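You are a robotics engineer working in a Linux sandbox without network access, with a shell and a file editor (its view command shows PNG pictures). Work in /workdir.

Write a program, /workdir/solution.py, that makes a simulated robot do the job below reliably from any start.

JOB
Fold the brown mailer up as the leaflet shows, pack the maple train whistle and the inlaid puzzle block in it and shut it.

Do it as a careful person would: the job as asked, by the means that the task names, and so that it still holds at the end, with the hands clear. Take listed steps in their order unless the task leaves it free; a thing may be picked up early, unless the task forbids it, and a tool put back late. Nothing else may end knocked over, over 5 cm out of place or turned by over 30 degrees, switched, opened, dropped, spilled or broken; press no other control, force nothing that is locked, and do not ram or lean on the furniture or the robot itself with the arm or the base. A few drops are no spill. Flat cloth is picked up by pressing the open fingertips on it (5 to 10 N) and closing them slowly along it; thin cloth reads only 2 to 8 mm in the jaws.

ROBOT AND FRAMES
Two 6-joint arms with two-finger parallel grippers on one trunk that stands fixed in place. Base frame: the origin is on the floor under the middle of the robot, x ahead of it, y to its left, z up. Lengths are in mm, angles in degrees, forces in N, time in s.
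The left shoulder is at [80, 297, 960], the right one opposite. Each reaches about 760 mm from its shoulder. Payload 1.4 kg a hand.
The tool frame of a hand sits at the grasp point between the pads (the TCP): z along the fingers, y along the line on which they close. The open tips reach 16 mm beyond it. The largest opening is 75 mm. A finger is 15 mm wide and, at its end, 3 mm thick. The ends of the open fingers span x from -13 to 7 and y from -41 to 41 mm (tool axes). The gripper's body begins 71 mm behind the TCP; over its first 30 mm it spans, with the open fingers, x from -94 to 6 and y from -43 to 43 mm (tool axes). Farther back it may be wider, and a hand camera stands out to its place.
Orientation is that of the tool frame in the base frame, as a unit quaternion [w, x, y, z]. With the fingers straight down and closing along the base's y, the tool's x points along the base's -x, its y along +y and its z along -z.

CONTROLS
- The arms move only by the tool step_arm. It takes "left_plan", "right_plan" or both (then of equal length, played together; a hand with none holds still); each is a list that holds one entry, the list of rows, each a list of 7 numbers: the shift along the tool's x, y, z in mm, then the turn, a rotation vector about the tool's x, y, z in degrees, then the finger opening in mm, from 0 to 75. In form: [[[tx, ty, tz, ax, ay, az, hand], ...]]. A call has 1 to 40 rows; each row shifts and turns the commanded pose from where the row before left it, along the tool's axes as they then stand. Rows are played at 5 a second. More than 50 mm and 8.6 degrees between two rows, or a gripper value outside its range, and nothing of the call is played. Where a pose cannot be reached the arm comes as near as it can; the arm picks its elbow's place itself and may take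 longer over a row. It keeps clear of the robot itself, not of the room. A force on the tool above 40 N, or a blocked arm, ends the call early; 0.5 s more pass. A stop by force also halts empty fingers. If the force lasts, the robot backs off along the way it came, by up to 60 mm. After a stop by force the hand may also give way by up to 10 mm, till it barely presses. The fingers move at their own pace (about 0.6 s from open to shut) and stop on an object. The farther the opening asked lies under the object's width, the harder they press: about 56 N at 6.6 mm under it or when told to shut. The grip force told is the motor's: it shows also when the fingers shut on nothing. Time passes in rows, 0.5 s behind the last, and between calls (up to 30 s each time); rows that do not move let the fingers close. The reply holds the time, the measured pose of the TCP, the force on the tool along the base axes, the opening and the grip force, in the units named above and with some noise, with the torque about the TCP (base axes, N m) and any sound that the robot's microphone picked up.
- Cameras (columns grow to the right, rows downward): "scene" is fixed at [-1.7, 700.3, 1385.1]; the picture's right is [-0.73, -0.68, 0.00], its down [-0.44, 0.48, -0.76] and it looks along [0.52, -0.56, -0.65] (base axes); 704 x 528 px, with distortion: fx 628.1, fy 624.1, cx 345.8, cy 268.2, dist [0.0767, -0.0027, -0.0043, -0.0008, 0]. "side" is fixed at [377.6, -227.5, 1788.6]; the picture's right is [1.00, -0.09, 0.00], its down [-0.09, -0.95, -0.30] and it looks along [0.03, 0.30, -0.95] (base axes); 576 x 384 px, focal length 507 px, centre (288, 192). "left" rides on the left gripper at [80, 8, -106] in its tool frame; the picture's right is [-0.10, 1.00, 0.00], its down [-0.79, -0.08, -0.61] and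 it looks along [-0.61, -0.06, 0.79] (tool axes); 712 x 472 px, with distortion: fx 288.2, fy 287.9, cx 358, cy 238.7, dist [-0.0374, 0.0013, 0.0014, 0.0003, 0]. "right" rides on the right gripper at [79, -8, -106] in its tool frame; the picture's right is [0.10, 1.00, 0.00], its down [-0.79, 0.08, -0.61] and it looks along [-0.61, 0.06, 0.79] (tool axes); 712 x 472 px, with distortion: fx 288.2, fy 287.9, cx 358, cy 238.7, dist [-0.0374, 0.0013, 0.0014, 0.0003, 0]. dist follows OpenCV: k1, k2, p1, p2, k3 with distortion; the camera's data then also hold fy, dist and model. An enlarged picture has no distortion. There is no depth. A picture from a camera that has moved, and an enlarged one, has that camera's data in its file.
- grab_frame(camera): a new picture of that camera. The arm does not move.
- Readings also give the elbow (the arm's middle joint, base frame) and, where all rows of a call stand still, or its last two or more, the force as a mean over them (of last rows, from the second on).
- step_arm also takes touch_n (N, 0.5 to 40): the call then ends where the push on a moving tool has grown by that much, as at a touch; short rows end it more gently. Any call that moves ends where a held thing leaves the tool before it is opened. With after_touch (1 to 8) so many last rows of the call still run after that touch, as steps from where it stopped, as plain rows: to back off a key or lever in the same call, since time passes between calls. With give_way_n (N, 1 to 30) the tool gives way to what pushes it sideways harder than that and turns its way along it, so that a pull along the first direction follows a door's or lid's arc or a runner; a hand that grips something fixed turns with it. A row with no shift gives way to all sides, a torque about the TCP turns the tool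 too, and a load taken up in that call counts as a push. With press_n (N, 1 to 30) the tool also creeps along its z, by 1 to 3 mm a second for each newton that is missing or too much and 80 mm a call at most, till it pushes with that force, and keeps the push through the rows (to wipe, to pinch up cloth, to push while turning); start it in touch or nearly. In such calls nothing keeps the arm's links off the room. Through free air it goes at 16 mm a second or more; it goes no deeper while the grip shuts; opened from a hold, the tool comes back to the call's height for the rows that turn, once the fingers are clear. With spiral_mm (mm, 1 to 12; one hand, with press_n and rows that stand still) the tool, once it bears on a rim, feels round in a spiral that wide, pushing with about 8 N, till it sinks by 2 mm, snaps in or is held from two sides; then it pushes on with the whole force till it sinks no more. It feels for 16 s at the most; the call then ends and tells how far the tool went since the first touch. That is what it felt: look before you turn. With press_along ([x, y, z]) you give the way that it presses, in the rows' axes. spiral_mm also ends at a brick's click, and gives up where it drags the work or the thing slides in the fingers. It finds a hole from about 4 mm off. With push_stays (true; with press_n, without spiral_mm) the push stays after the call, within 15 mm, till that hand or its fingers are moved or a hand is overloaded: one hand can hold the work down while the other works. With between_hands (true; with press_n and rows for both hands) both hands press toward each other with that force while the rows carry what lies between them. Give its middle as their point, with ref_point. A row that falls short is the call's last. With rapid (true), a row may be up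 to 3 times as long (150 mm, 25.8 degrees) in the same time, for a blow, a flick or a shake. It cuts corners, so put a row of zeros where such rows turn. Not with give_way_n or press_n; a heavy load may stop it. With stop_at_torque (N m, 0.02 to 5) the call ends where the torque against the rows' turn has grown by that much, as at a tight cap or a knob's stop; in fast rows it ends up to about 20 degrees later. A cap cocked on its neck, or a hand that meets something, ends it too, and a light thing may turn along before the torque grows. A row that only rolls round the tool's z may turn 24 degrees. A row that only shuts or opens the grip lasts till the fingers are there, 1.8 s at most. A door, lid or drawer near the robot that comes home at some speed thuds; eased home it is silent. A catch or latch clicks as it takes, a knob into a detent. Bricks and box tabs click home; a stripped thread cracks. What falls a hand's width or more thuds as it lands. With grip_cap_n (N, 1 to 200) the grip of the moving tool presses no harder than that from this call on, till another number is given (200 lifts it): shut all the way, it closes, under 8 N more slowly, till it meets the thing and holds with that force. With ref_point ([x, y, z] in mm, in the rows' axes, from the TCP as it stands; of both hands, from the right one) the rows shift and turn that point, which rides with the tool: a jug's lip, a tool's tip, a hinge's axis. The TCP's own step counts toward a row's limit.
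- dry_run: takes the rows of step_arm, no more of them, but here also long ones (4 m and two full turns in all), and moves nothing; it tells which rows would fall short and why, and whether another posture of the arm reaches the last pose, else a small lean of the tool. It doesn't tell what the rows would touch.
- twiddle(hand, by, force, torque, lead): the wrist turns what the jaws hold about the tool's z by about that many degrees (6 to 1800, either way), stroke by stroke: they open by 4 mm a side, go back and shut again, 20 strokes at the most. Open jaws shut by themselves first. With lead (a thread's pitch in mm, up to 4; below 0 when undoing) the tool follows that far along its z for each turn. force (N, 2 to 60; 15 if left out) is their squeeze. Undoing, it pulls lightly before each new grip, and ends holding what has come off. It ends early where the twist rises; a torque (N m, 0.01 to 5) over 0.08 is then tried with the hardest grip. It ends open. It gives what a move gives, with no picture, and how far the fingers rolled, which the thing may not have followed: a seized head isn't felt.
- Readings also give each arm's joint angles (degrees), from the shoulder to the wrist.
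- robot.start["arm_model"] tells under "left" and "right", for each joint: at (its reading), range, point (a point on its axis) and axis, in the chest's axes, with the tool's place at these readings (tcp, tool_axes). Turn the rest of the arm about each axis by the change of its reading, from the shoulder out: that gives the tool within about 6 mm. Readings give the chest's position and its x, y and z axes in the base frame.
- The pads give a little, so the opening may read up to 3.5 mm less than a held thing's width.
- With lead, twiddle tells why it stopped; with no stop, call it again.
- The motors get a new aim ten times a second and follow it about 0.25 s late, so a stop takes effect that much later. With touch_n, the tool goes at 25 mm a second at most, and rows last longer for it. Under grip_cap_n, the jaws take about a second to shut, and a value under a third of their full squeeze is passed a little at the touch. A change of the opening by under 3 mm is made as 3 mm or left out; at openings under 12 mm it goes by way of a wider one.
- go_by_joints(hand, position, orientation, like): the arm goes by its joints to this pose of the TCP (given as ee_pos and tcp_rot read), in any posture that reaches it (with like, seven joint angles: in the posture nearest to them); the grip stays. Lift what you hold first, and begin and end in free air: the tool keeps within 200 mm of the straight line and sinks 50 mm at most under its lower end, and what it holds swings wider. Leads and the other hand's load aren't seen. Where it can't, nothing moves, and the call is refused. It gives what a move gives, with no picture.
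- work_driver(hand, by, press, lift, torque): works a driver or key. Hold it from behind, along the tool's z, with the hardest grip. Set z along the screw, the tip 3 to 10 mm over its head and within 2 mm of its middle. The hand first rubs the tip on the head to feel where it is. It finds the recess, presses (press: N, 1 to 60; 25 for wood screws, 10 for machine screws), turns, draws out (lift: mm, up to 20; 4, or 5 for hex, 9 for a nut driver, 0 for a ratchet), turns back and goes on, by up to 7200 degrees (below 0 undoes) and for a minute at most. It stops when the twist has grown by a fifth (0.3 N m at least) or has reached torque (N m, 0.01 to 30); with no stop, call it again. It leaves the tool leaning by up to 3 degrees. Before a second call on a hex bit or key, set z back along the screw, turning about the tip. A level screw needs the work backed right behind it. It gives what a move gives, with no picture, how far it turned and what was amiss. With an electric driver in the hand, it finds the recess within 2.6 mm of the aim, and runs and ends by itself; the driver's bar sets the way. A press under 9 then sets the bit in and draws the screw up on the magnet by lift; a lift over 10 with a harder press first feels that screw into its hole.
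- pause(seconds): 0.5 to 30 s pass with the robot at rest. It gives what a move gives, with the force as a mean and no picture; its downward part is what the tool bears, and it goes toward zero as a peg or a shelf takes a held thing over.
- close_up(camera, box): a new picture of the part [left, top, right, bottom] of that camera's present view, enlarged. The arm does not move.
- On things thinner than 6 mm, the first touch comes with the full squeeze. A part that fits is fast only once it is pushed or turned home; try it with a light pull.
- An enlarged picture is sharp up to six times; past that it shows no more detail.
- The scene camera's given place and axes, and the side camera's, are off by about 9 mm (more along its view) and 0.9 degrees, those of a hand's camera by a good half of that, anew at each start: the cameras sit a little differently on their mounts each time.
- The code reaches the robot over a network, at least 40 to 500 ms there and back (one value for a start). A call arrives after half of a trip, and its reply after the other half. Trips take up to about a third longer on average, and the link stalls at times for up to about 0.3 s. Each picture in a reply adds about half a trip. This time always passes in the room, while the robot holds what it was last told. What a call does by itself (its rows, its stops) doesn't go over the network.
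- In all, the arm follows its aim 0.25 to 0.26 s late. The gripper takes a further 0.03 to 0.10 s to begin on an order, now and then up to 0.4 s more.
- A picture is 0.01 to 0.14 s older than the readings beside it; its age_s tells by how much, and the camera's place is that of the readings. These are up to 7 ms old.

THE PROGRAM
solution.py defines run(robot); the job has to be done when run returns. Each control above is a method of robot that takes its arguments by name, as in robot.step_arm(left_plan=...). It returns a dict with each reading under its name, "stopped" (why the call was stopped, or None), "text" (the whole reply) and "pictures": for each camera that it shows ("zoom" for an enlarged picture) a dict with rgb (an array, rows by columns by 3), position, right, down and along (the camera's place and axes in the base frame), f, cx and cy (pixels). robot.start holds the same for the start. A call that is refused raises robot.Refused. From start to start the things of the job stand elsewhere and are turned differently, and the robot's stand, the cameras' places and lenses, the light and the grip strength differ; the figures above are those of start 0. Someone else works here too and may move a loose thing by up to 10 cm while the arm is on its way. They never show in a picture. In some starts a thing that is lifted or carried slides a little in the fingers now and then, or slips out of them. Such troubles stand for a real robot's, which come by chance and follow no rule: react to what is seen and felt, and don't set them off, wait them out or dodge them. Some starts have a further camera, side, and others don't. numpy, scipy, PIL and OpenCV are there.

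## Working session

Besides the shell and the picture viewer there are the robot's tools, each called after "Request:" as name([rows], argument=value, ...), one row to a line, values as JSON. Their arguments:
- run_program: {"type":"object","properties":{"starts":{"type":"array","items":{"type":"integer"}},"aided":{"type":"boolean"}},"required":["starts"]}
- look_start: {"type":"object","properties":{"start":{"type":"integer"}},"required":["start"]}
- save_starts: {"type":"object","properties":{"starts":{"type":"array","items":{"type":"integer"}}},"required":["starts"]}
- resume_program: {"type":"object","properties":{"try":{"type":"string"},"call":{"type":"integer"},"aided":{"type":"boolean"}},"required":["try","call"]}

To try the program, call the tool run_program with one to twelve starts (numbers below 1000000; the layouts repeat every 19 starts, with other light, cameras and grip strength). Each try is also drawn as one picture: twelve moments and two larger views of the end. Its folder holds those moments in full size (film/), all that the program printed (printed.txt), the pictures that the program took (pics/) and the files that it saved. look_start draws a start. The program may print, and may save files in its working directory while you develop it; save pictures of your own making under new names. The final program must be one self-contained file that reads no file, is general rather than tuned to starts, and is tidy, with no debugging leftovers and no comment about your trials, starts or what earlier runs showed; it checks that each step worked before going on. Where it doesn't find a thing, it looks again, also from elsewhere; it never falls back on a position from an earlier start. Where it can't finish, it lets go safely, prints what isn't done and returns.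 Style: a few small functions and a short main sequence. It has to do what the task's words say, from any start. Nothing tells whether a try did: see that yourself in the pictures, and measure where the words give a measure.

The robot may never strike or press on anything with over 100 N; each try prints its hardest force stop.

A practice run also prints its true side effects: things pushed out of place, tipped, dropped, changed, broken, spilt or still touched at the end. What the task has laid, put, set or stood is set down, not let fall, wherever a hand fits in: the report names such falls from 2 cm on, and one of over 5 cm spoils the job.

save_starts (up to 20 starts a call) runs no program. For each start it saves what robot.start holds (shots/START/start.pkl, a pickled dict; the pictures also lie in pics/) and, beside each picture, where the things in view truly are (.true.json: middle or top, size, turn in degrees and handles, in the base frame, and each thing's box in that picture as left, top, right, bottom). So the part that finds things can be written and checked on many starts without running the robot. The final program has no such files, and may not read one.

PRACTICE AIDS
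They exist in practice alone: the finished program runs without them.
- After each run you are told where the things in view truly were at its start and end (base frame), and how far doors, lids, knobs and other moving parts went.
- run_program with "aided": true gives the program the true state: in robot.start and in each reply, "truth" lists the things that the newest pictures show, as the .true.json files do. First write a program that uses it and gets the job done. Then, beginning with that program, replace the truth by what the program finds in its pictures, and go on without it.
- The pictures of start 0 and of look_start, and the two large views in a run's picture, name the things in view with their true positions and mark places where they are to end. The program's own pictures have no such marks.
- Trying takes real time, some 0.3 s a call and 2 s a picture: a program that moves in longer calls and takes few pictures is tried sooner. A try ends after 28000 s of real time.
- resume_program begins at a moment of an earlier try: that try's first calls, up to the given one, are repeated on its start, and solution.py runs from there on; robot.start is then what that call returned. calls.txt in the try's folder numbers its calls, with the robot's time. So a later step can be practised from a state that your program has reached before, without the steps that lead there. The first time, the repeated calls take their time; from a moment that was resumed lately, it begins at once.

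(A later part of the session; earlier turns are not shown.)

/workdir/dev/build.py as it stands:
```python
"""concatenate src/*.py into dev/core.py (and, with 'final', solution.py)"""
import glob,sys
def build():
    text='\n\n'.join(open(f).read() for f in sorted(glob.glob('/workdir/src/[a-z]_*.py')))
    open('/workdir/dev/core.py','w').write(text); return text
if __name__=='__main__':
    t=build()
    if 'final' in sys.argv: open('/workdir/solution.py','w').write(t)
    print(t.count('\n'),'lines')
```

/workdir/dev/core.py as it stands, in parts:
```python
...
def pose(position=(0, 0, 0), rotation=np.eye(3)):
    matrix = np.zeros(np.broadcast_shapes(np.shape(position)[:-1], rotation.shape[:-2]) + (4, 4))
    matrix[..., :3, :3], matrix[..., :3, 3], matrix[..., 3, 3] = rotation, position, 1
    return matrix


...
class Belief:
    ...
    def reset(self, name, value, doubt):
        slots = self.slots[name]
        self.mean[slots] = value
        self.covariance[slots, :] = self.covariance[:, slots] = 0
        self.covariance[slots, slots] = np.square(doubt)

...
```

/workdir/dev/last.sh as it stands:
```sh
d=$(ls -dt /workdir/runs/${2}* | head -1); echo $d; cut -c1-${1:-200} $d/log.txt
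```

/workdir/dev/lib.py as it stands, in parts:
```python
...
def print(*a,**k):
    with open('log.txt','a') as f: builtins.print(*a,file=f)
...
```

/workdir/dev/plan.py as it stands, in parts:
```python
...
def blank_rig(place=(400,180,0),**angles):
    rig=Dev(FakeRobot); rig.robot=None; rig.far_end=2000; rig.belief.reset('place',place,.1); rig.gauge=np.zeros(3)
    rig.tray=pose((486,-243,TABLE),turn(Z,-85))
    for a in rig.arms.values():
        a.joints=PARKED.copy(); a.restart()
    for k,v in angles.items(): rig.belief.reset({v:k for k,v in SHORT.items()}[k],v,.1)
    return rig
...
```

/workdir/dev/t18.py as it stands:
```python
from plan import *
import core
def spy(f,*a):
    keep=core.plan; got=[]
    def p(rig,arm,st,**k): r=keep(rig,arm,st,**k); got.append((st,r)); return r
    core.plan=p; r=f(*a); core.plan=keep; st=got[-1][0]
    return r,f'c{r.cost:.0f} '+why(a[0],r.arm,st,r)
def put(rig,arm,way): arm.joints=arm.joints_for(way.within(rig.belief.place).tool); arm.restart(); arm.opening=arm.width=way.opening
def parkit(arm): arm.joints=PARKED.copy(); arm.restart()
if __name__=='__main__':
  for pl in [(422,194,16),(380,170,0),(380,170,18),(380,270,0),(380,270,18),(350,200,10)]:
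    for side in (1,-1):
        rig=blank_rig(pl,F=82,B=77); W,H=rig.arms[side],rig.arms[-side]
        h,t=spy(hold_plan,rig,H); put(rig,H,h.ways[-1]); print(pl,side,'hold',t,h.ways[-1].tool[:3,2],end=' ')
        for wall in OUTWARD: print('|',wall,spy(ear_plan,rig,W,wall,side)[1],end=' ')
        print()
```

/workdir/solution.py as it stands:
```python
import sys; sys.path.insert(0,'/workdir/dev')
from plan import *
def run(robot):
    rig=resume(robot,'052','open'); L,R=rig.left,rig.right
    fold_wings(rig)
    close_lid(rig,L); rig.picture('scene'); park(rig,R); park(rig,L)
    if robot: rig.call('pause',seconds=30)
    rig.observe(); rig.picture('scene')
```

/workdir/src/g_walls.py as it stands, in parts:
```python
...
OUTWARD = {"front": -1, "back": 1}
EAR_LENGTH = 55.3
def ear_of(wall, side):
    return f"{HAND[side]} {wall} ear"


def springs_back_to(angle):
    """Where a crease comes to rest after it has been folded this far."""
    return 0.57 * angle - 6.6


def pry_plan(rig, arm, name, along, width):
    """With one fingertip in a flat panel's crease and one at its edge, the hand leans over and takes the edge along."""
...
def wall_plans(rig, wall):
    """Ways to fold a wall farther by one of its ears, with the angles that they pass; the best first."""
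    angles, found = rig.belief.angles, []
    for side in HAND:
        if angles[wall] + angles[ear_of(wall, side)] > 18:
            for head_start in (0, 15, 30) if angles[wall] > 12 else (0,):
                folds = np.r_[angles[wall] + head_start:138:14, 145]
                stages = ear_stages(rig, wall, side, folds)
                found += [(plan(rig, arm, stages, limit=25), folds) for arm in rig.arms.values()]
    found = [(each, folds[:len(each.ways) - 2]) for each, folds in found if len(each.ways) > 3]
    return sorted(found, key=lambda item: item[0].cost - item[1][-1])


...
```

```bash
cd /workdir; sh dev/last.sh 150 039 | grep -v 'come' | head -90; tail -5 runs/039_start9/solution.py; stat -c '%y %n' runs/017_start*/film.png runs/017_start*/solution.py runs/019_start*/film.png
```

```text
/workdir/runs/039_start9
[27] t=67 observe  | [409. 166.   8.] z741 t0
[31] caught l[ 85.5 123.2   1.5] F[-2  3 14] w60/7 Lb=1 | [409. 170.   8.] z742 t0
[32] leant l[ 85.2 107.4  23.9] F[-1  3 11] w50/8 Lb=55 | [409. 166.   8.] z742 t0
[34] t=90 observe Lb=24 | [408. 165.   9.] z742 t0
[40] around l[ 83.9 118.9  23.7] F[ 3  2 -2] w32/0 Lb=24 | [408. 165.   9.] z742 t0
[41] shut l[ 84.8 121.1  19.4] F[2 1 0] w2/53 Lb=29 | [409. 163.   8.] z742 t0
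[42] dragged l[ 57.9 138.6  19.8] F[2 0 0] w2/53 Lb=29 | [399. 166.  17.] z742 t0
[44] away l[ 43.8 174.7  40.9] F[ 0 -1 -1] w32/0 Lb=25 | [399. 166.  17.] z742 t0
[45] t=115 observe Lb=25 | [399. 166.  17.] z742 t0
left [-0.3 13.7 27.7 41.7 55.7 69.7] 7.065706326453768 [ 4.  2. 17. 25. 25. 25. 15. -4.]
[50] around l[ 80.5 121.7  19.8] F[ 4  3 -1] w32/0 Lb=25 | [399. 166.  17.] z742 t0
[51] shut l[ 81.2 117.4  21.1] F[4 1 0] w2/53 Lb=38 | [402. 166.  17.] z742 t0
[52] fold l[ 71.5 115.2  27.3] F[ 6  1 -1] w2/53 B=11 Lb=50 | [398. 166.  18.] z742 t0
[53] fold l[ 61.4 111.1  33.1] F[3 0 2] w2/53 B=25 Lb=59 | [397. 164.  19.] z741 t0
[54] fold l[ 52.1 106.3  35.9] F[3 0 1] w2/53 B=39 Lb=69 | [397. 164.  19.] z741 t0
[55] fold l[ 43.8 103.   34.7] F[1 0 3] w2/52 B=53 Lb=74 | [398. 164.  18.] z742 t0
[56] fold l[38.3 98.8 31.7] F[1 1 4] w2/53 B=68 Lb=79 | [401. 163.  18.] z741 t0
[58] back l[ 47.4 102.4  35.6] F[-1 -1  0] w2/53 B=55 Lb=74 | [401. 163.  18.] z741 t0
[60] away l[ 35.6 120.1  75.3] F[ 3 -1 -2] w32/0 B=33 Lb=45 | [395. 150.  23.] z741 t0
[61] t=168 observe B=33 Lb=45 | [395. 150.  23.] z741 t0
left [ 48.2  62.2  76.2  90.2 104.2 118.2 132.2 145. ] 15.541123092034844 [1. 5. 4. 4. 4. 6. 7. 8. 8. 8.]
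[64] around l[ 76.1 103.9  37.5] F[0 0 2] w32/0 B=33 Lb=44 | [395. 150.  23.] z741 t0
[65] shut l[ 78.6 113.3  30.4] F[-2 -1  2] w2/53 B=47 lid=1 Lb=7 | [389. 145.  21.] z741 t0
[66] fold l[ 73.  113.7  33.6] F[2 0 2] w2/53 B=60 lid=1 Lb=3 | [389. 145.  21.] z742 t0
[67] fold l[ 67.7 112.3  35.4] F[3 0 2] w2/53 B=74 lid=1 Lb=-6 | [389. 145.  21.] z742 t0
[68] fold l[ 63.8 111.1  37. ] F[3 1 0] w2/53 B=88 lid=1 Lb=-15 | [389. 145.  20.] z741 t0
[69] fold l[ 54.2 109.6  38.9] F[3 1 0] w2/53 B=103 lid=1 Lb=-21 | [389. 143.  21.] z742 t0
[70] fold l[ 43.6 108.4  37.9] F[1 0 1] w2/53 B=116 lid=1 Lb=-28 | [388. 140.  22.] z741 t0
[71] fold l[ 35.  108.1  35.5] F[1 1 3] w2/53 B=130 lid=1 Lb=-28 | [389. 140.  23.] z741 t0
[72] fold l[ 29.2 106.3  32.8] F[0 2 6] w2/53 F=1 B=141 lid=1 Lb=-27 Rb=-6 | [391. 138.  23.] z742 t1
[74] back l[ 55.4 108.4  38.8] F[-2 -1  3] w2/53 F=1 B=104 lid=1 Lb=-24 Rb=-1 | [393. 140.  22.] z741 t0
[76] away l[ 75.7 140.4  68.4] F[ 0  0 -1] w32/0 F=1 B=84 lid=1 Lb=-5 Rb=-1 | [393. 140.  22.] z741 t0
[77] t=229 observe F=1 B=84 lid=1 Lb=-5 Rb=-1 | [393. 140.  22.] z741 t0
MARK B 77 t=229 F=1 B=84 lid=1 Lb=-5 Rb=-1 | [393. 140.  22.] z741 t0
[77] t=229 observe F=1 B=84 lid=1 Lb=-5 Rb=-1 | [393. 140.  22.] z741 t0
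[82] caught l[ -81.6 -122.4    4.2] F[-2  0 11] w56/4 B=83 lid=1 Lb=-5 Rf=2 Rb=-1 | [393. 138.  22.] z742 t0
[83] leant l[-81.3 -93.    6.2] F[ 0 -2  6] w0/0 B=81 lid=1 Lb=-5 Rb=-1 | [393. 141.  22.] z741 t0
[85] t=258 observe B=80 lid=1 Lb=-5 Rb=-1 | [394. 145.  21.] z742 t0
[92] caught l[ -80.8 -122.8    4.1] F[ 2 -4 11] w56/7 B=80 Lb=-5 Rf=2 Rb=-1 | [394. 143.  21.] z742 t0
[93] leant l[ -80.7 -102.2   15.6] F[ 1 -1  9] w27/0 B=80 Lb=-5 Rf=8 Rb=-1 | [394. 146.  21.] z742 t0
[95] t=288 observe B=79 Lb=-5 Rf=8 Rb=-1 | [394. 148.  20.] z741 t0
[102] caught l[ -82.  -120.7    4. ] F[ 1 -4 10] w58/6 B=79 Lb=-5 Rf=9 Rb=-1 | [394. 147.  20.] z742 t0
[103] leant l[ -81.4 -104.8   25.3] F[ 0 -4 10] w50/4 B=79 Lb=-5 Rf=62 Rb=-1 | [394. 150.  20.] z742 t0
[105] t=317 observe B=79 Lb=-5 Rf=28 Rb=-1 | [394. 152.  19.] z742 t0
[111] around r[ -91.1 -122.4   21.9] F[ 1 -1  1] w32/0 B=79 Lb=-5 Rf=28 Rb=-1 | [394. 152.  19.] z742 t0
[112] shut r[ -90.8 -124.5   17.8] F[-3  1  2] w2/53 B=78 Lb=-5 Rf=30 Rb=-1 | [395. 154.  19.] z742 t0
[113] dragged r[ -81.3 -107.8   17.7] F[ 0 -1  1] w2/53 F=1 B=78 Lb=-5 Rf=29 Rb=-1 | [403. 170.  17.] z741 t0
[115] away r[ -82.9 -146.7   37.9] F[ 0  0 -1] w32/0 F=1 B=78 Lb=-5 Rf=29 Rb=-1 | [403. 170.  17.] z741 t0
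[116] t=343 observe F=1 B=78 Lb=-5 Rf=29 Rb=-1 | [403. 170.  17.] z741 t0
right [  0.9  14.9  28.9  42.9  56.9  70.9  84.9  98.9 112.9 126.9] 15.745524212962266 [-5.  1.  3. 14. 14. 14. 14. 14. 14. 11.  6. -5.]
!! platform 117 right 3
!! platform 118 right 3
!! platform 119 right 3
!! platform 120 right 3
!! platform 121 right 3
[122] around r[ -80.6 -107.    37.8] F[-1 -1  2] w32/0 F=1 B=78 Lb=-5 Rf=31 Rb=-1 | [415. 191.  19.] z743 t2
[123] shut r[ -80.1 -108.8   33.3] F[1 0 0] w2/53 F=-1 B=76 LO=1 Lb=-5 Rf=38 Rb=-1 | [410. 195.  21.] z745 t2
[124] fold r[ -74.6 -112.4   33.3] F[-1 -1  0] w2/53 F=11 B=76 Lb=-5 Rf=34 Rb=-1 | [407. 195.  21.] z743 t1
[125] fold r[ -64.5 -113.1   42.7] F[0 1 0] w2/53 F=19 B=76 Lb=-5 Rf=27 Rb=-1 | [409. 199.  22.] z746 t4
[126] fold r[ -57.3 -114.6   43.5] F[-3 -1  3] w2/53 F=33 B=76 Lb=-5 Rf=21 Rb=-1 | [410. 200.  23.] z745 t3
[127] fold r[ -50.7 -116.4   42.4] F[-3 -1  2] w2/53 F=48 B=76 Lb=-5 RO=1 Rf=16 Rb=-1 | [409. 200.  23.] z745 t2
[128] fold r[ -45.  -116.4   41.1] F[-5  0  3] w2/53 F=62 B=76 Lb=-5 RO=2 Rf=11 Rb=-1 | [410. 200.  22.] z745 t2
[129] fold r[ -39.9 -115.9   40.9] F[-5  0  3] w2/53 F=77 B=76 Lb=-5 RO=2 Rf=5 Rb=-1 | [410. 200.  22.] z747 t3
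[130] fold r[ -36.6 -115.3   41.6] F[-4  0  4] w2/53 F=90 B=76 Lb=-5 RO=2 RT=2 Rf=-5 Rb=-1 | [412. 202.  22.] z750 t4
[131] fold r[ -29.2 -113.1   42.1] F[-4  0  4] w2/53 F=103 B=76 Lb=-5 RO=2 RT=3 Rf=-8 Rb=-1 | [416. 205.  20.] z753 t5
[132] fold r[ -25.6 -113.2   30.8] F[-1  0  2] w2/53 F=116 B=76 Lb=-5 RO=2 RT=1 Rf=-6 Rb=-1 | [438. 204.  12.] z745 t2
[134] back r[ -43.5 -112.4   47.8] F[1 0 2] w2/53 F=96 B=77 Lb=-5 RO=2 RT=4 Rb=-1 | [405. 195.  16.] z756 t6
[136] away r[ -55.8 -143.2   75.6] F[ 1  1 -1] w33/0 F=70 B=77 Lb=-5 RO=1 RT=1 Rf=11 Rb=-1 | [420. 195.  15.] z741 t0
[137] t=409 observe F=70 B=77 Lb=-4 RO=1 RT=1 Rf=11 Rb=-1 | [420. 195.  15.] z741 t0
left [ 70.2  84.2  98.2 112.2 126.2 145. ] 3.4137481184285825 [ 8. 10. 10. 17. 19. 19. 19.  3.]
[139] around l[-70.2 122.8  24.6] F[-1  0  1] w32/0 F=70 B=77 Lb=-4 RO=1 RT=1 Rf=11 Rb=-1 | [420. 195.  15.] z741 t0
[140] shut l[-70.5 123.1  23.9] F[0 1 3] w2/52 F=71 B=76 Lf=-6 Lb=-4 RT=1 Rf=11 Rb=-1 | [420. 195.  15.] z742 t0
[141] fold l[-67.9 122.9  25. ] F[0 2 4] w2/53 F=85 B=76 Lf=-10 Lb=-4 RT=1 Rf=11 Rb=-1 | [420. 195.  16.] z742 t0
[142] fold l[-66.1 121.   26.6] F[-4 -1  2] w2/53 F=99 B=76 Lf=-14 Lb=-4 RT=1 Rf=11 Rb=-1 | [420. 194.  16.] z741 t0
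[143] fold l[-57.5 119.9  27.4] F[-2 -1  2] w2/53 F=112 B=76 Lf=-20 Lb=-4 RO=-3 RT=1 Rf=11 Rb=-1 | [424. 194.  15.] z743 t1
[144] fold l[-49.9 119.3  28.3] F[-1  0  2] w2/53 F=124 B=76 LO=1 Lf=-25 Lb=-4 RO=-2 RT=1 Rf=5 Rb=-1 | [426. 194.  15.] z742 t1
[145] fold l[-42.7 117.7  32.4] F[-4 -1  5] w2/53 F=140 B=76 LO=1 Lf=-28 Lb=-4 RO=-2 RT=1 Rf=-4 Rb=-1 | [428. 194.  15.] z745 t3
[147] back l[-62.3 122.1  27.1] F[2 0 0] w2/54 F=98 B=77 Lf=-14 Lb=-4 RT=1 Rf=-4 Rb=-1 | [422. 194.  16.] z742 t0
[149] away l[-76.1 158.6  55.4] F[-2 -2  1] w32/0 F=85 B=77 Lf=-14 Lb=-4 RT=1 Rf=-4 Rb=-1 | [422. 194.  16.] z741 t0
[150] t=471 observe F=85 B=77 Lf=-14 Lb=-4 RT=1 Rf=-4 Rb=-1 | [422. 194.  16.] z741 t0
MARK F 150 t=471 F=85 B=77 Lf=-14 Lb=-4 RT=1 Rf=-4 Rb=-1 | [422. 194.  16.] z741 t0
from plan import *
def run(robot):
    rig=resume(robot,'020','cal'); L,R=rig.left,rig.right
    raise_wall(rig,'back',(400,170,18)); rig.mark('B')
    raise_wall(rig,'front',(400,170,18)); rig.mark('F')
1970-01-01 00:00:00.000000000 +0000 runs/017_start1/film.png
1970-01-01 00:00:00.000000000 +0000 runs/017_start14/film.png
1970-01-01 00:00:00.000000000 +0000 runs/017_start15/film.png
1970-01-01 00:00:00.000000000 +0000 runs/017_start9/film.png
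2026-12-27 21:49:24.529278877 +0000 runs/017_start1/solution.py
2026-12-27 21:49:25.304095701 +0000 runs/017_start14/solution.py
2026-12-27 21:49:23.564023134 +0000 runs/017_start15/solution.py
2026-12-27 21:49:25.462116701 +0000 runs/017_start9/solution.py
1970-01-01 00:00:00.000000000 +0000 runs/019_start1/film.png
1970-01-01 00:00:00.000000000 +0000 runs/019_start14/film.png
1970-01-01 00:00:00.000000000 +0000 runs/019_start9/film.png
```

```bash
cd /workdir; sh dev/last.sh 170 051 | grep -v 'come' | head -60; sh dev/last.sh 170 052 | grep -v come | head -30; cat runs/051_start9/solution.py
```

```text
/workdir/runs/051_start9
[239] t=786 observe F=89 B=88 lid=-1 LO=90 LT=79 LI=100 Lf=90 Lb=90 RT=1 RI=2 Rf=79 | [421. 183.  14.] z742 t0
[240] carried r[-60.9 -29.8  26.5] F[ 3  3 -2] w2/53 F=89 B=88 lid=-1 LO=90 LT=79 LI=100 Lf=90 Lb=90 RO=1 RT=1 RI=2 Rf=79 | [379. 190.   3.] z742 t0
[242] away r[-59.4 -60.8  61. ] F[0 2 0] w32/0 F=89 B=88 lid=-1 LO=90 LT=79 LI=100 Lf=90 Lb=90 RT=1 RI=1 Rf=79 | [379. 189.   2.] z741 t0
[244] t=803 observe F=89 B=88 lid=-1 LO=90 LT=79 LI=100 Lf=90 Lb=90 RT=1 RI=1 Rf=79 | [379. 189.   2.] z741 t0
hold [np.int64(66), np.int64(66), np.int64(66)] [13. 13. 11.] 0.4128749082867547
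[248] around l[-59.1  32.7  33.7] F[0 0 1] w32/0 F=89 B=88 lid=-1 LO=90 LT=79 LI=100 Lf=90 Lb=90 RT=1 RI=1 Rf=79 | [379. 189.   2.] z741 t0
[249] shut l[-64.2  33.3  31.1] F[2 1 0] w2/53 F=89 B=88 lid=-1 LO=90 LT=79 LI=100 Lf=90 Lb=90 RT=1 RI=1 Rf=79 | [376. 190.   3.] z742 t1
[249] t=819 observe F=89 B=88 lid=-1 LO=90 LT=79 LI=100 Lf=90 Lb=90 RT=1 RI=1 Rf=79 | [376. 190.   3.] z742 t1
MARK held 249 t=819 F=89 B=88 lid=-1 LO=90 LT=79 LI=100 Lf=90 Lb=90 RT=1 RI=1 Rf=79 | [376. 190.   3.] z742 t1
ear back -1 [22. 16. 23. 24. 23. 17.  7.  6.  4. 14. 28.] 5.008897071516476
[255] half r[  20.1 -105.8   22.4] F[ 2 -1 -2] w0/39 F=89 B=88 lid=-1 LO=90 LT=79 LI=100 Lf=90 Lb=90 RT=1 RI=1 Rf=79 Rb=78 | [373. 189.   2.] z742 t0
[257] swept r[ 35.7 -64.3  22.4] F[-2 -2  0] w0/38 F=89 B=88 lid=-1 LO=90 LT=79 LI=100 Lf=90 Lb=90 RT=1 RI=1 Rf=79 Rb=151 | [374. 190.   3.] z742 t1
[258] clear r[  -7.  -138.2   58.8] F[ 1  2 -1] w0/38 F=89 B=88 lid=-1 LO=90 LT=79 LI=100 Lf=90 Lb=90 RT=1 RI=1 Rf=79 Rb=90 | [374. 190.   3.] z742 t1
[258] t=861 observe F=89 B=88 lid=-1 LO=90 LT=79 LI=100 Lf=90 Lb=90 RT=1 RI=1 Rf=79 Rb=90 | [374. 190.   3.] z742 t1
set 20 [10.  8.  7.  2.  8.] 0.8317661033741648
[264] around r[ 34.6 -96.5  30.1] F[-2 -3  1] w32/0 F=89 B=88 lid=-1 LO=90 LT=79 LI=100 Lf=90 Lb=90 RT=1 RI=1 Rf=79 Rb=90 | [374. 190.   3.] z742 t0
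[265] shut r[ 36.  -96.5  30.6] F[-2 -2  1] w2/53 F=89 B=88 lid=-1 LO=90 LT=79 LI=100 Lf=90 Lb=90 RT=1 RI=1 Rf=79 Rb=90 | [374. 190.   3.] z742 t0
[266] beyond r[ 33.1 -95.3  30.6] F[2 2 1] w2/53 F=89 B=91 lid=-1 LO=90 LT=79 LI=100 Lf=90 Lb=90 RT=1 RI=1 Rf=79 Rb=89 | [374. 190.   3.] z742 t1
[269] away r[  4.  -93.2  62.1] F[ 1  3 -1] w32/0 F=88 B=88 lid=-1 LO=90 LT=78 LI=101 Lf=90 Lb=90 RT=1 RI=1 Rf=79 Rb=89 | [374. 190.   3.] z742 t0
[269] t=884 observe F=88 B=88 lid=-1 LO=90 LT=78 LI=101 Lf=90 Lb=90 RT=1 RI=1 Rf=79 Rb=89 | [374. 190.   3.] z742 t0
MARK set 269 t=884 F=88 B=88 lid=-1 LO=90 LT=78 LI=101 Lf=90 Lb=90 RT=1 RI=1 Rf=79 Rb=89 | [374. 190.   3.] z742 t0
side -1 [26. 18. 23. 39. 50. 28. 20. 14. 16. 14. 13. 12. 11. 11. 10. 11. 15.] 2.6717564914657927
[273] under r[  -1.8 -208.2   13. ] F[-2 -1  2] w0/40 F=88 B=88 LO=90 LT=78 LI=101 Lf=90 Lb=90 RT=1 RI=1 Rf=79 Rb=89 | [376. 191.   2.] z755 t7
[275] over r[ -4.1 -77.2  58.1] F[-1 -2  3] w57/1 F=88 B=88 LO=90 LT=78 LI=101 Lf=90 Lb=90 RO=90 RT=72 RI=12 Rf=90 Rb=90 | [377. 193.   3.] z741 t0
[276] shut r[ -1.9 -92.7  15. ] F[2 4 2] w8/53 l[-57.8  36.5  30.8] F[0 1 1] w2/54 F=88 B=88 LO=90 LT=78 LI=101 Lf=90 Lb=90 RO=90 RT=73 RI=107 Rf=90 Rb=90 | [378. 194.   
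[278] away l[-58.6  67.   64.1] F[ 1  0 -1] w32/0 F=88 B=88 LO=90 LT=78 LI=101 Lf=90 Lb=90 RO=90 RT=73 RI=107 Rf=90 Rb=90 | [378. 194.   3.] z742 t0
MARK squeezed 280 t=920 F=88 B=88 LO=90 LT=78 LI=101 Lf=90 Lb=90 RO=90 RT=73 RI=107 Rf=90 Rb=90 | [378. 194.   3.] z742 t0
[281] carried r[ -2.9 -86.3  13.9] F[1 3 1] w8/53 F=88 B=88 LO=90 LT=78 LI=101 Lf=90 Lb=90 RO=90 RT=73 RI=107 Rf=90 Rb=90 | [377. 131.   3.] z744 t2
[282] lean 0 r[ -4.3 -86.4  13.4] F[1 2 8] w8/53 F=88 B=88 LO=90 LT=78 LI=101 Lf=90 Lb=90 RO=90 RT=73 RI=107 Rf=90 Rb=90 | [376. 131.   3.] z744 t2
[283] lean 4 r[ -5.9 -85.3  13.4] F[-3 -5 12] w8/53 F=88 B=88 LO=90 LT=78 LI=101 Lf=90 Lb=90 RO=90 RT=74 RI=106 Rf=90 Rb=90 | [376. 131.   3.] z741 t0
[284] lean 8 r[ -3.3 -80.1  13.4] F[-4 -6 13] w9/54 F=88 B=88 LO=90 LT=78 LI=101 Lf=90 Lb=90 RO=90 RT=76 RI=104 Rf=90 Rb=90 | [380. 137.   3.] z741 t0
[285] lean 12 r[ -0.1 -69.9  13.3] F[-3 -6 16] w9/53 F=88 B=88 LO=90 LT=78 LI=101 Lf=90 Lb=90 RO=90 RT=77 RI=104 Rf=90 Rb=90 | [384. 148.   2.] z741 t0
[286] lean 16 r[  2.1 -58.4  13.3] F[-1 -6 17] w9/53 F=88 B=88 LO=90 LT=78 LI=101 Lf=90 Lb=90 RO=90 RT=77 RI=103 Rf=90 Rb=90 | [388. 161.   1.] z741 t0
[287] lean 20 r[  4.7 -46.4  13.4] F[-2 -6 18] w9/53 F=88 B=88 LO=90 LT=78 LI=101 Lf=90 Lb=90 RO=90 RT=78 RI=102 Rf=90 Rb=90 | [391. 173.   1.] z741 t0
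[288] lean 24 r[  7.1 -32.4  13.5] F[-2 -7 18] w10/52 F=88 B=88 LO=90 LT=78 LI=101 Lf=90 Lb=90 RO=90 RT=79 RI=101 Rf=90 Rb=90 | [393. 188.   0.] z741 t0
[290] out r[ -6.6 -97.1  80.5] F[ 0  0 -2] w27/0 F=88 B=88 LO=90 LT=78 LI=101 Lf=90 Lb=90 RO=90 RT=77 RI=102 Rf=90 Rb=90 | [378. 126.   2.] z741 t0
[290] t=940 observe F=88 B=88 LO=90 LT=78 LI=101 Lf=90 Lb=90 RO=90 RT=77 RI=102 Rf=90 Rb=90 | [378. 126.   2.] z741 t0
MARK side 290 t=940 F=88 B=88 LO=90 LT=78 LI=101 Lf=90 Lb=90 RO=90 RT=77 RI=102 Rf=90 Rb=90 | [378. 126.   2.] z741 t0
[291] t=947 observe F=88 B=88 LO=90 LT=78 LI=101 Lf=90 Lb=90 RO=90 RT=77 RI=102 Rf=90 Rb=90 | [378. 126.   2.] z741 t0
MARK open 292 t=947 F=88 B=88 LO=90 LT=78 LI=101 Lf=90 Lb=90 RO=90 RT=77 RI=102 Rf=90 Rb=90 | [378. 126.   2.] z741 t0
/workdir/runs/052_start9
[296] 0 0 [ -4.2 -92.4  44.8] [0. 1. 1.] w9/53 real 0.2 90 78 101 90 77 103 [382. 130.   2.]
[297] 0 4 [ -4.3 -92.9  44.2] [-1. -0.  5.] w8/53 real -0.0 90 78 101 90 77 103 [382. 130.   2.]
   >> 298 heard: click, click
[298] 6 6 [ -0.3 -82.8  44.3] [-3. -5.  5.] w9/53 real -2.7 90 78 101 90 80 101 [387. 140.   1.]
[299] 12 8 [  1.2 -72.4  44.1] [-2. -4.  7.] w10/53 real -5.5 90 78 101 90 83 98 [389. 152.   1.]
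[300] 18 8 [  2.6 -64.2  44.9] [-0. -2.  7.] w11/53 real -9.3 90 78 101 90 88 92 [390. 161.   1.]
!! reach 301 (-6, 0, 'right', [53.0, 77.0, 24.0, 88.0, 121.0, 44.0])
[301] 24 8 [  2.1 -64.9  44.6] [ 2.  0. 14.] w13/53 real -14.4 90 78 101 90 94 86 [390. 161.   1.]
!! reach 302 (-16, 0, 'right', [54.0, 83.0, 14.0, 97.0, 125.0, 46.0])
[302] 30 8 [  1.9 -67.2  42.2] [-0. -0. 24.] w14/53 real -18.0 90 78 101 90 94 86 [390. 161.   1.]
[303] out [ -3.6 -93.8  83.7] [-0.  2. -0.] w32/0 real -0.1 90 78 101 90 86 94 [383. 134.   1.]
[304] t=983 observe F=89 B=89 LO=90 LT=78 LI=101 Lf=90 Lb=90 RO=90 RT=86 RI=94 Rf=90 Rb=90 | [383. 134.   1.] z741 t0
18.8080461234791
[306] press 0 [ 1.3 90.2 65.1] [-0.  1.  3.] w50/0 real -0.0 90 78 101 90 86 94 [383. 134.   1.]
[307] press 5 [ 0.8 90.4 64.4] [0. 0. 7.] w50/0 real -0.0 90 78 101 90 86 94 [383. 134.   1.]
[308] press 10 [ 0.6 90.7 63.5] [ 0.  1. 12.] w50/0 real 0.1 90 78 101 90 86 94 [383. 134.   1.]
[309] press 15 [ 0.2 91.5 62.5] [ 1. -0. 16.] w50/0 real 0.0 90 83 96 90 86 94 [383. 134.   1.]
[310] press 20 [-0.8 91.  61.1] [ 2. -0. 20.] w50/0 real 0.1 90 89 91 90 86 94 [383. 134.   1.]
[311] press 25 [-3.6 91.8 59.5] [ 1. -0. 24.] w50/0 real 0.1 90 91 89 90 86 94 [383. 134.   1.]
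[312] press 10 [ 0.3 90.  62.1] [ 0.  1. 11.] w50/0 real -0.1 90 91 89 90 86 94 [383. 134.   1.]
[313] press 0 [ 1.5 89.5 63.9] [-0.  1.  3.] w50/0 real -0.3 90 91 89 90 86 94 [383. 134.   1.]
[314] out [-0.1 88.8 89.8] [ 0.  0. -1.] w50/0 real -0.3 90 90 89 90 86 94 [383. 134.   1.]
[315] t=1007 observe F=89 B=89 LO=90 LT=90 LI=89 Lf=90 Lb=90 RO=90 RT=86 RI=94 Rf=90 Rb=90 | [383. 134.   1.] z741 t0
MARK open 315 t=1007 F=89 B=89 LO=90 LT=90 LI=89 Lf=90 Lb=90 RO=90 RT=86 RI=94 Rf=90 Rb=90 | [383. 134.   1.] z741 t0
import sys; sys.path.insert(0,'/workdir/dev')
from plan import *
def run(robot):
    rig=resume(robot,'050','side'); L,R=rig.left,rig.right
    park(rig,L); rig.observe()
    carry(rig,R,(380,185,2))
    if robot is None: rig.truth['brown mailer']['centre']=[380,185,741]; rig.truth['brown mailer']['yaw']=-88
    let_go(rig,R,R.way); park(rig,R); rig.observe()
    hold(rig,L); rig.observe(); rig.mark('held')
    fold_ear(rig,R,'back',-1); rig.fake('right back ear',90); rig.observe()
    set_ear(rig,R,'back',-1); rig.observe(); rig.mark('set')
    fold_side(rig,R,L,-1); rig.observe(); rig.mark('side')
    park(rig,R); rig.observe(); rig.picture('scene'); rig.mark('open')
```

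```bash
cd /workdir; cat dev/top.py | head -40; ls my | head -60; ls shots/0 shots/0/pics; python3 -c "
import json;print(json.dumps(json.load(open('shots/0/pics/000_scene.true.json')))[:1500])"
```

```text
import sys; sys.path.insert(0,'/workdir/dev')
from lib import *
def rect(p,xs,ys,z=742):
    X,Y=np.meshgrid(xs,ys,indexing='ij'); P=np.stack([X,Y,0*X+z],-1).reshape(-1,3)
    uv=proj(p,P).reshape(*X.shape,2).astype(np.float32)
    return cv2.remap(p['rgb'][...,::-1].copy(),uv[...,0],uv[...,1],cv2.INTER_LINEAR)
if __name__=='__main__':
    ims=[]; k=3
    for s in range(19):
        d=pickle.load(open(f'/workdir/shots/{s}/start.pkl','rb'))
        xs=np.arange(950,-50,-k); ys=np.arange(650,-550,-k)
        a=rect(d['pictures']['side'],xs,ys); c=rect(d['pictures']['scene'],xs,ys)
        m=(a.max(2)<75)&(c.max(2)>a.max(2)); a[m]=c[m]
        for x,y in ((60,300),(60,-300),(400,0)): cv2.drawMarker(a,(int((650-y)/k),int((950-x)/k)),(0,0,255),0,10)
        cv2.putText(a,str(s),(5,25),0,0.9,(0,0,255),2); ims.append(a)
    ims.append(ims[0]*0)
    cv2.imwrite('/workdir/my/m.png',np.vstack([np.hstack(ims[i:i+5]) for i in range(0,20,5)]))
blank.png
fits.pkl
leaf.png
m.png
rect.png
scenes_0.png
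scenes_12.png
scenes_18.png
scenes_6.png
slot.png
shots/0:
pics
start.pkl

shots/0/pics:
000_left.json
000_left.png
000_left.true.json
000_right.json
000_right.png
000_right.true.json
000_scene.json
000_scene.png
000_scene.true.json
000_side.json
000_side.png
000_side.true.json
{"time_s": 0.0, "things": [{"name": "brown mailer", "centre": [315.0, 253.0, 741.0], "size": [196.0, 118.0, 3.0], "yaw": -114.0, "tilt": 0, "foot_top_z": [740.0, 743.0], "box": [312, 321, 487, 431]}, {"name": "maple train whistle", "centre": [444.0, -148.0, 752.0], "size": [110.0, 32.0, 17.0], "yaw": -48.0, "tilt": 0, "foot_top_z": [744.0, 761.0], "box": [473, 180, 501, 224]}, {"name": "brown mailer inside", "top": [318.0, 251.0, 743.0], "size": [152.0, 91.0], "yaw": -114.0}, {"name": "inlaid puzzle block", "centre": [511.0, -93.0, 752.0], "size": [75.0, 48.0, 17.0], "yaw": -55.0, "tilt": 0, "foot_top_z": [744.0, 761.0]}, {"name": "brown mailer front wall", "centre": [234.0, 290.0, 741.0], "moves": "turns", "axis": [0.41, 0.91, 0.0], "pivot": [261.0, 277.0, 741.0], "now": 0.0, "shut_open": [90.0, 0.0], "box": [348, 382, 495, 471]}, {"name": "brown mailer back wall", "centre": [395.0, 216.0, 741.0], "moves": "turns", "axis": [-0.41, -0.91, 0.0], "pivot": [368.0, 229.0, 741.0], "now": -0.0, "shut_open": [90.0, 0.0], "box": [300, 296, 439, 361]}, {"name": "brown mailer right outer wall", "centre": [262.0, 136.0, 741.0], "moves": "turns", "axis": [-0.91, 0.41, 0.0], "pivot": [274.0, 164.0, 741.0], "now": -0.0, "shut_open": [90.0, 0.0], "box": [441, 310, 523, 383]}, {"name": "brown mailer left outer wall", "centre": [368.0, 370.0, 741.0], "moves": "turns", "axis": [0.91, -0.41, 0.0], "pivot": [355.0, 343.0, 741.0], "now": -0.0, "shut_open": [90.0, 0.0], "box": [268, 361, 347, 449]
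```

```bash
cd /workdir; sed -i 's/k=3$/k=3.6/; s/np.arange(650,-550,-k)/np.arange(750,-500,-k)/; s/(650-y)/(750-y)/' dev/top.py; python3 dev/top.py
```

```text
(no output)
```

View /workdir/my/m.png

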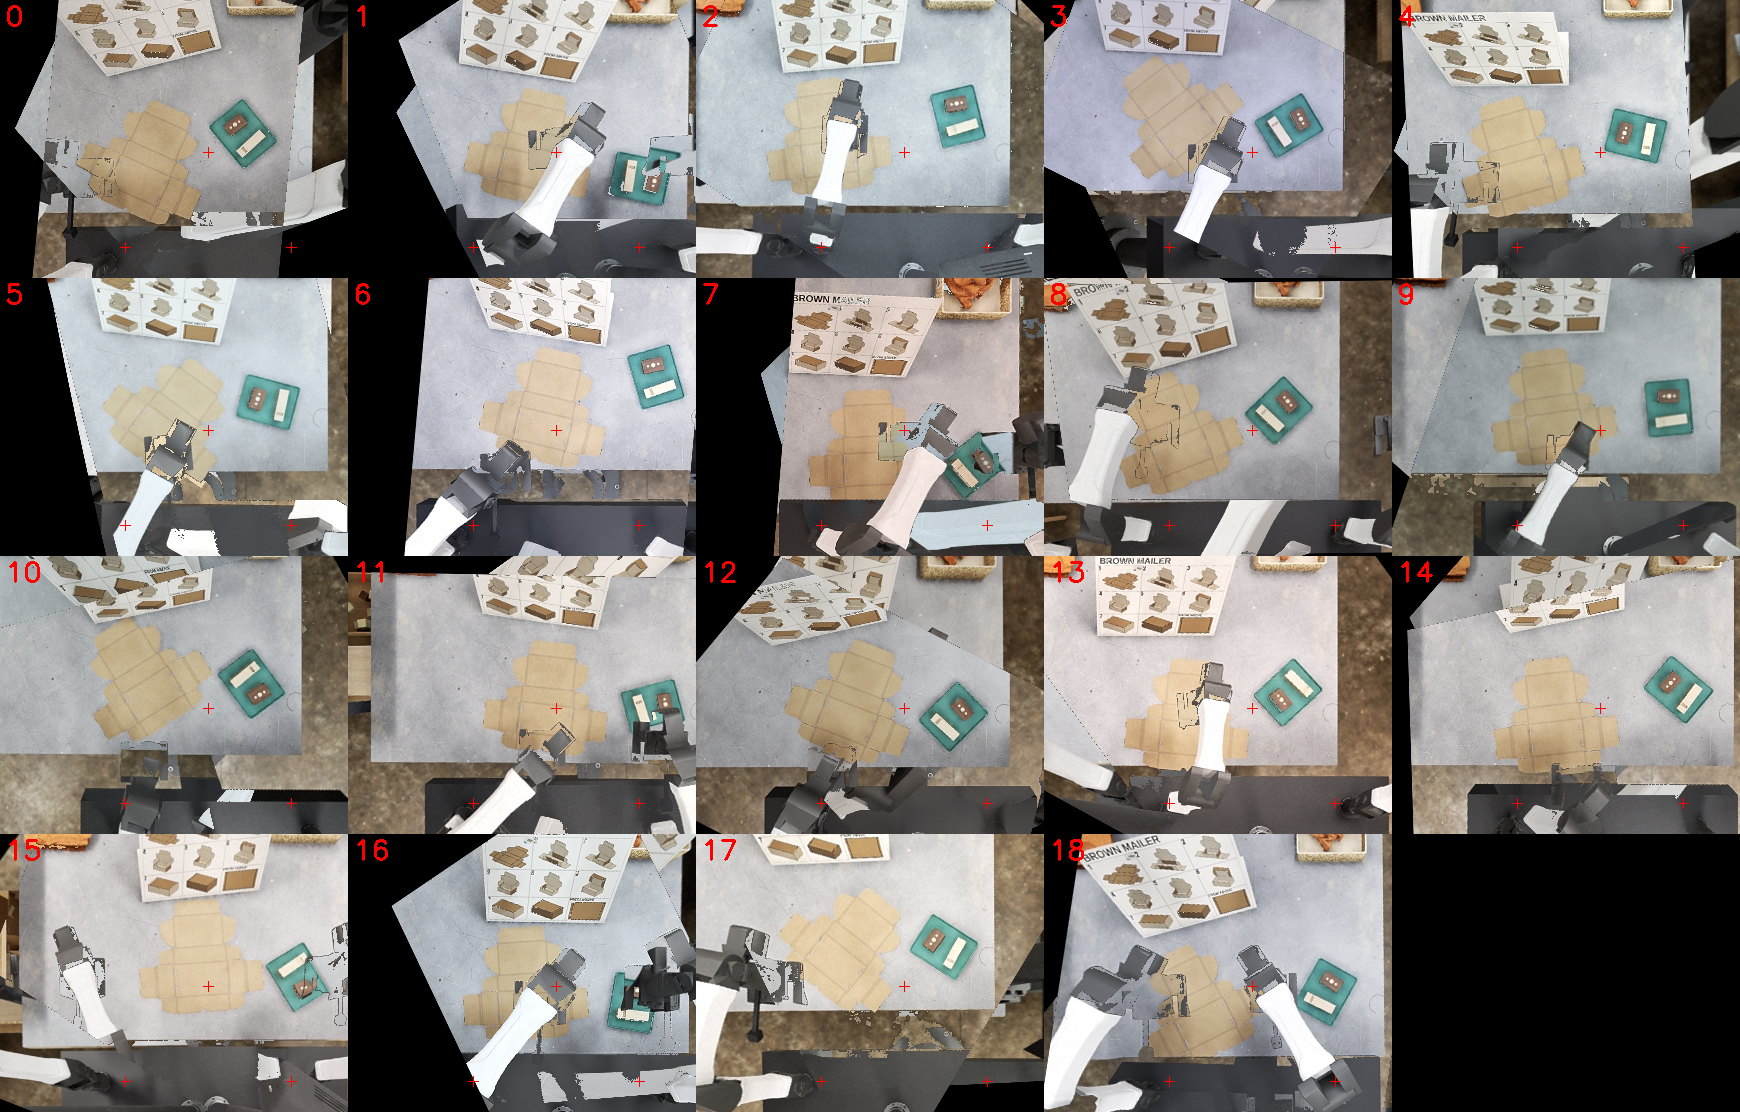

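```bash
cd /workdir; sed -i 's/np.r_\[angles\[wall\] + head_start:138:14, 145\]/np.r_[angles[wall] + head_start:146:14, 153]/' src/g_walls.py; cd dev; python3 build.py; cat > t26.py <<'E'
from t18 import *
import itertools,time
from multiprocessing import Pool
wall=sys.argv[1]; W=SHORT[wall]
def one(pl):
    base={} if wall=='back' else dict(B=88)
    out=[]
    for side in (1,-1):
        e=SHORT[ear_of(wall,side)]
        rig=blank_rig(pl,**base); rig.tray=pose((0,-900,0))
        pc=min(pry_plan(rig,a,ear_of(wall,side),OUTWARD[wall]*83,EAR_LENGTH).cost for a in rig.arms.values())
        rig.belief.reset(ear_of(wall,side),26,.1)
        f=wall_plans(rig,wall)
        if not f: out.append('   ----   '); continue
        p,folds=f[0]; t=f'{min(pc,99):2.0f}{p.arm.name[0]}{folds[-1]:3.0f}'
        if folds[-1]<150:
            rig.belief.reset(wall,springs_back_to(folds[-1]),.1); rig.belief.reset(ear_of(wall,side),35,.1)
            f=wall_plans(rig,wall)
            t+=f'>{f[0][1][-1]:3.0f}/{f[0][0].cost:<2.0f}' if f else '>  --  '
        else: t+=f'    /{p.cost:<2.0f}'
        out.append(t)
    return ' '.join(out)
xs,ys,hs=eval(sys.argv[2])
with Pool(2) as P:
  for h in hs:
    print('heading',h,'ys',ys)
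    for x in xs: print(x,' | '.join(P.map(one,[(x,y,h) for y in ys])),flush=True)
E
time OMP_NUM_THREADS=1 OPENBLAS_NUM_THREADS=1 python3 t26.py back "(270,320,370,420,470),(60,130,200,270),(-15,0,15,30)"
```

```text
1327 lines
heading -15 ys (60, 130, 200, 270)
270  5l 70>153/8   5r 56>153/14 |  5l 70>153/7   5r 56>153/15 |  5l 70>153/7   5r 56>153/18 |  5l 70>153/7   5r 56>153/20
320  5l 70>153/9   5r 84>153/10 |  5l 70>153/7   5r 84>153/10 |  5l 70>153/7   5r 84>153/7  |  5l 70>153/8   5r 84>153/7 
370  6l 56>153/14  6r 84>153/13 |  5l 56>153/12  5r 84>153/11 |  5l 56>153/13  5r 84>153/7  |  5l 56>153/14  5r 70>153/8 
420  7l 42> 89/20  8r 70>153/25 |  5l 42> 89/20  6r 70>153/24 |  5l 42> 89/22  5r 70>153/13 |  5l 42> 89/25  5r 70>153/12
470  8l 42> 75/12 11r 70> 90/7  |  6l 42> 75/13  7r 70> 90/7  |  6l 42> 75/15  6r 70> 91/11 |  6l 28> 51/20  6r 70>153/14
heading 0 ys (60, 130, 200, 270)
270  6l 84>153/15  5r 84>153/19 |  5l 84>153/12  5r 84>153/16 |  5l 84>153/11  5r 84>153/17 |  5l 70>153/13  5r 70>153/15
320  6l 70>153/10  6r 70>153/10 |  5l 70>153/8   5r 70>153/11 |  5l 70>153/7   5r 70>153/11 |  5l 70>153/7   5r 70>153/8 
370  7l 70>153/10  7r 70>153/11 |  5l 70>153/9   5r 70>153/13 |  5l 70>153/8   5r 70>153/14 |  5l 56>153/12  5r 70>153/11
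420  8l 56>153/16 10r 56>153/19 |  6l 56>153/15  7r 56>153/21 |  5l 56>153/13  5r 56>153/23 |  5l 56>153/16  5r 56>153/25
470 10l 42> 89/18 13r 56> 97/19 |  7l 42> 89/19 10r 56> 83/8  |  6l 42> 89/21  7r 42> 75/9  |  6l 42> 75/11  6r 42> 75/15
heading 15 ys (60, 130, 200, 270)
270  7l 56>153/18  5r 70>153/12 |  5l 56>137/18  5r 70>153/16 |  5l 56>137/17  5r 70>153/13 |  5l 56>153/24  5r 70>153/8 
320  8l 84>153/9   6r 70>153/10 |  6l 84>153/8   5r 56>153/11 |  5l 84>153/6   5r 56>153/12 |  5l 70>153/8   5r 56>153/14
370  9l 84>153/11  8r 56>153/15 |  6l 70>153/10  6r 42> 89/18 |  5l 70>153/8   5r 42> 75/9  |  5l 70>153/8   5r 42> 89/19
420 10l 70>153/13 12r 42> 89/25 |  7l 70>153/11  8r 42> 75/9  |  6l 70>153/9   6r 42> 60/6  |  5l 56>153/13  5l 42> 75/16
470 12l 70>153/19 15r 42> 75/15 |  9l 56>153/17    ----    |  7l 56>153/15    ----    |  6l 56>153/17    ----   
heading 30 ys (60, 130, 200, 270)
270 15l 28> 37/6   5r 56>153/15 |  6l 28>121/17  5r 56>123/15 |  5l 28> 37/6   5r 42>103/17 |  5l 28> 37/6   5l 70>153/9 
320 10l 56>138/20  6r 42> 89/18 |  6l 56>138/12  5r 42> 89/21 |  5l 56>138/9   5r 42> 89/17 |  5l 56>138/7   5l 56>153/20
370 11l 84>153/21  7r 42> 75/10 |  8l 84>153/12  6r 42> 75/13 |  6l 84>153/8   5l 42> 75/17 |  5l 70>153/8   5l 42> 89/20
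420 13l 84>153/23    ----    | 10l 84>153/13    ----    |  7l 70>153/11    ----    |  6l 70>153/9     ----   
470 17l 84>153/24    ----    | 11l 70>153/15    ----    |  8l 70>153/12    ----    |  7l 70>153/14    ----   
real	5m4.265s
user	8m55.774s
sys	0m44.760s
```

```bash
cd /workdir/dev; time OMP_NUM_THREADS=1 OPENBLAS_NUM_THREADS=1 python3 t26.py front "(380,420,460),(60,130,200,270),(-20,0,20,35)"
```

```text
heading -20 ys (60, 130, 200, 270)
380  5l153    /19 34r 14> 29/25 |  5l140>153/18 51r 28> 37/7  |  5l140>153/18 39r 28> 37/7  |  5l126>153/21 31r 28> 37/7 
420  5l126>153/16  5r 42>117/24 |  5l126>153/16  5r 56>153/20 |  5l126>153/16  5r 56>153/20 |  5l126>153/16  5r 56>153/17
460  5l126>153/15  5r 70>153/23 |  5l126>153/15  5r 70>153/23 |  5l126>153/15  5r 70>153/22 |  5l112>153/14  5r 70>153/14
heading 0 ys (60, 130, 200, 270)
380  6l 42>153/19  5r 42>144/21 |  5l 42>153/18  5r 42>153/23 |  5l 28> 51/10  5r 56>153/15 |  5l 28> 37/2   5r 56>153/15
420  6l 56>153/14  5r 56>153/14 |  5l 56>153/14  5r 56>153/13 |  5l 56>153/15  5r 70>153/19 |  5l 42>144/22  5r 70>153/23
460  6l153    /20  5r112>153/14 |  5l153    /19  5r112>153/13 |  5l140>153/16  5r140>153/14 |  5l126>153/15  5r140>153/14
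heading 20 ys (60, 130, 200, 270)
380 99l 14> 29/25  5r140>153/19 | 12l 14> 15/7   5r140>153/18 | 26l 14> 15/7   5r112>153/17 | 40l 14> 15/6   5r 98>134/14
420  6l 28> 51/20  5r140>153/16 |  7l 28> 51/20  5r126>153/16 |  5l 28> 51/20  5r126>153/16 |  5l 28> 51/20  5l112>153/17
460  7l 56>153/15  6r126>153/16 |  7l 56>153/18  5r126>153/15 |  5l 56>153/14  5r112>153/17 |  5l 56>153/14  5r 98>153/14
heading 35 ys (60, 130, 200, 270)
380    ----     5r126>135/12 |    ----     5r126>135/14 |    ----     5r126>121/8  |    ----     5r112>113/6 
420  5l 28> 37/11  5r126>136/13 | 32l 28> 37/11  5r126>137/14 |  7l 28> 37/11  5r112>142/21 |  5l 28> 37/11  5r 98>121/15
460  5l 42>144/24  5r112>153/20 |  7l 42>144/24  5r112>153/20 |  8l 42>131/15  5r 98>153/22 |  6l 42>153/18  5r 98>153/18
real	2m54.753s
user	5m6.025s
sys	0m25.187s
```

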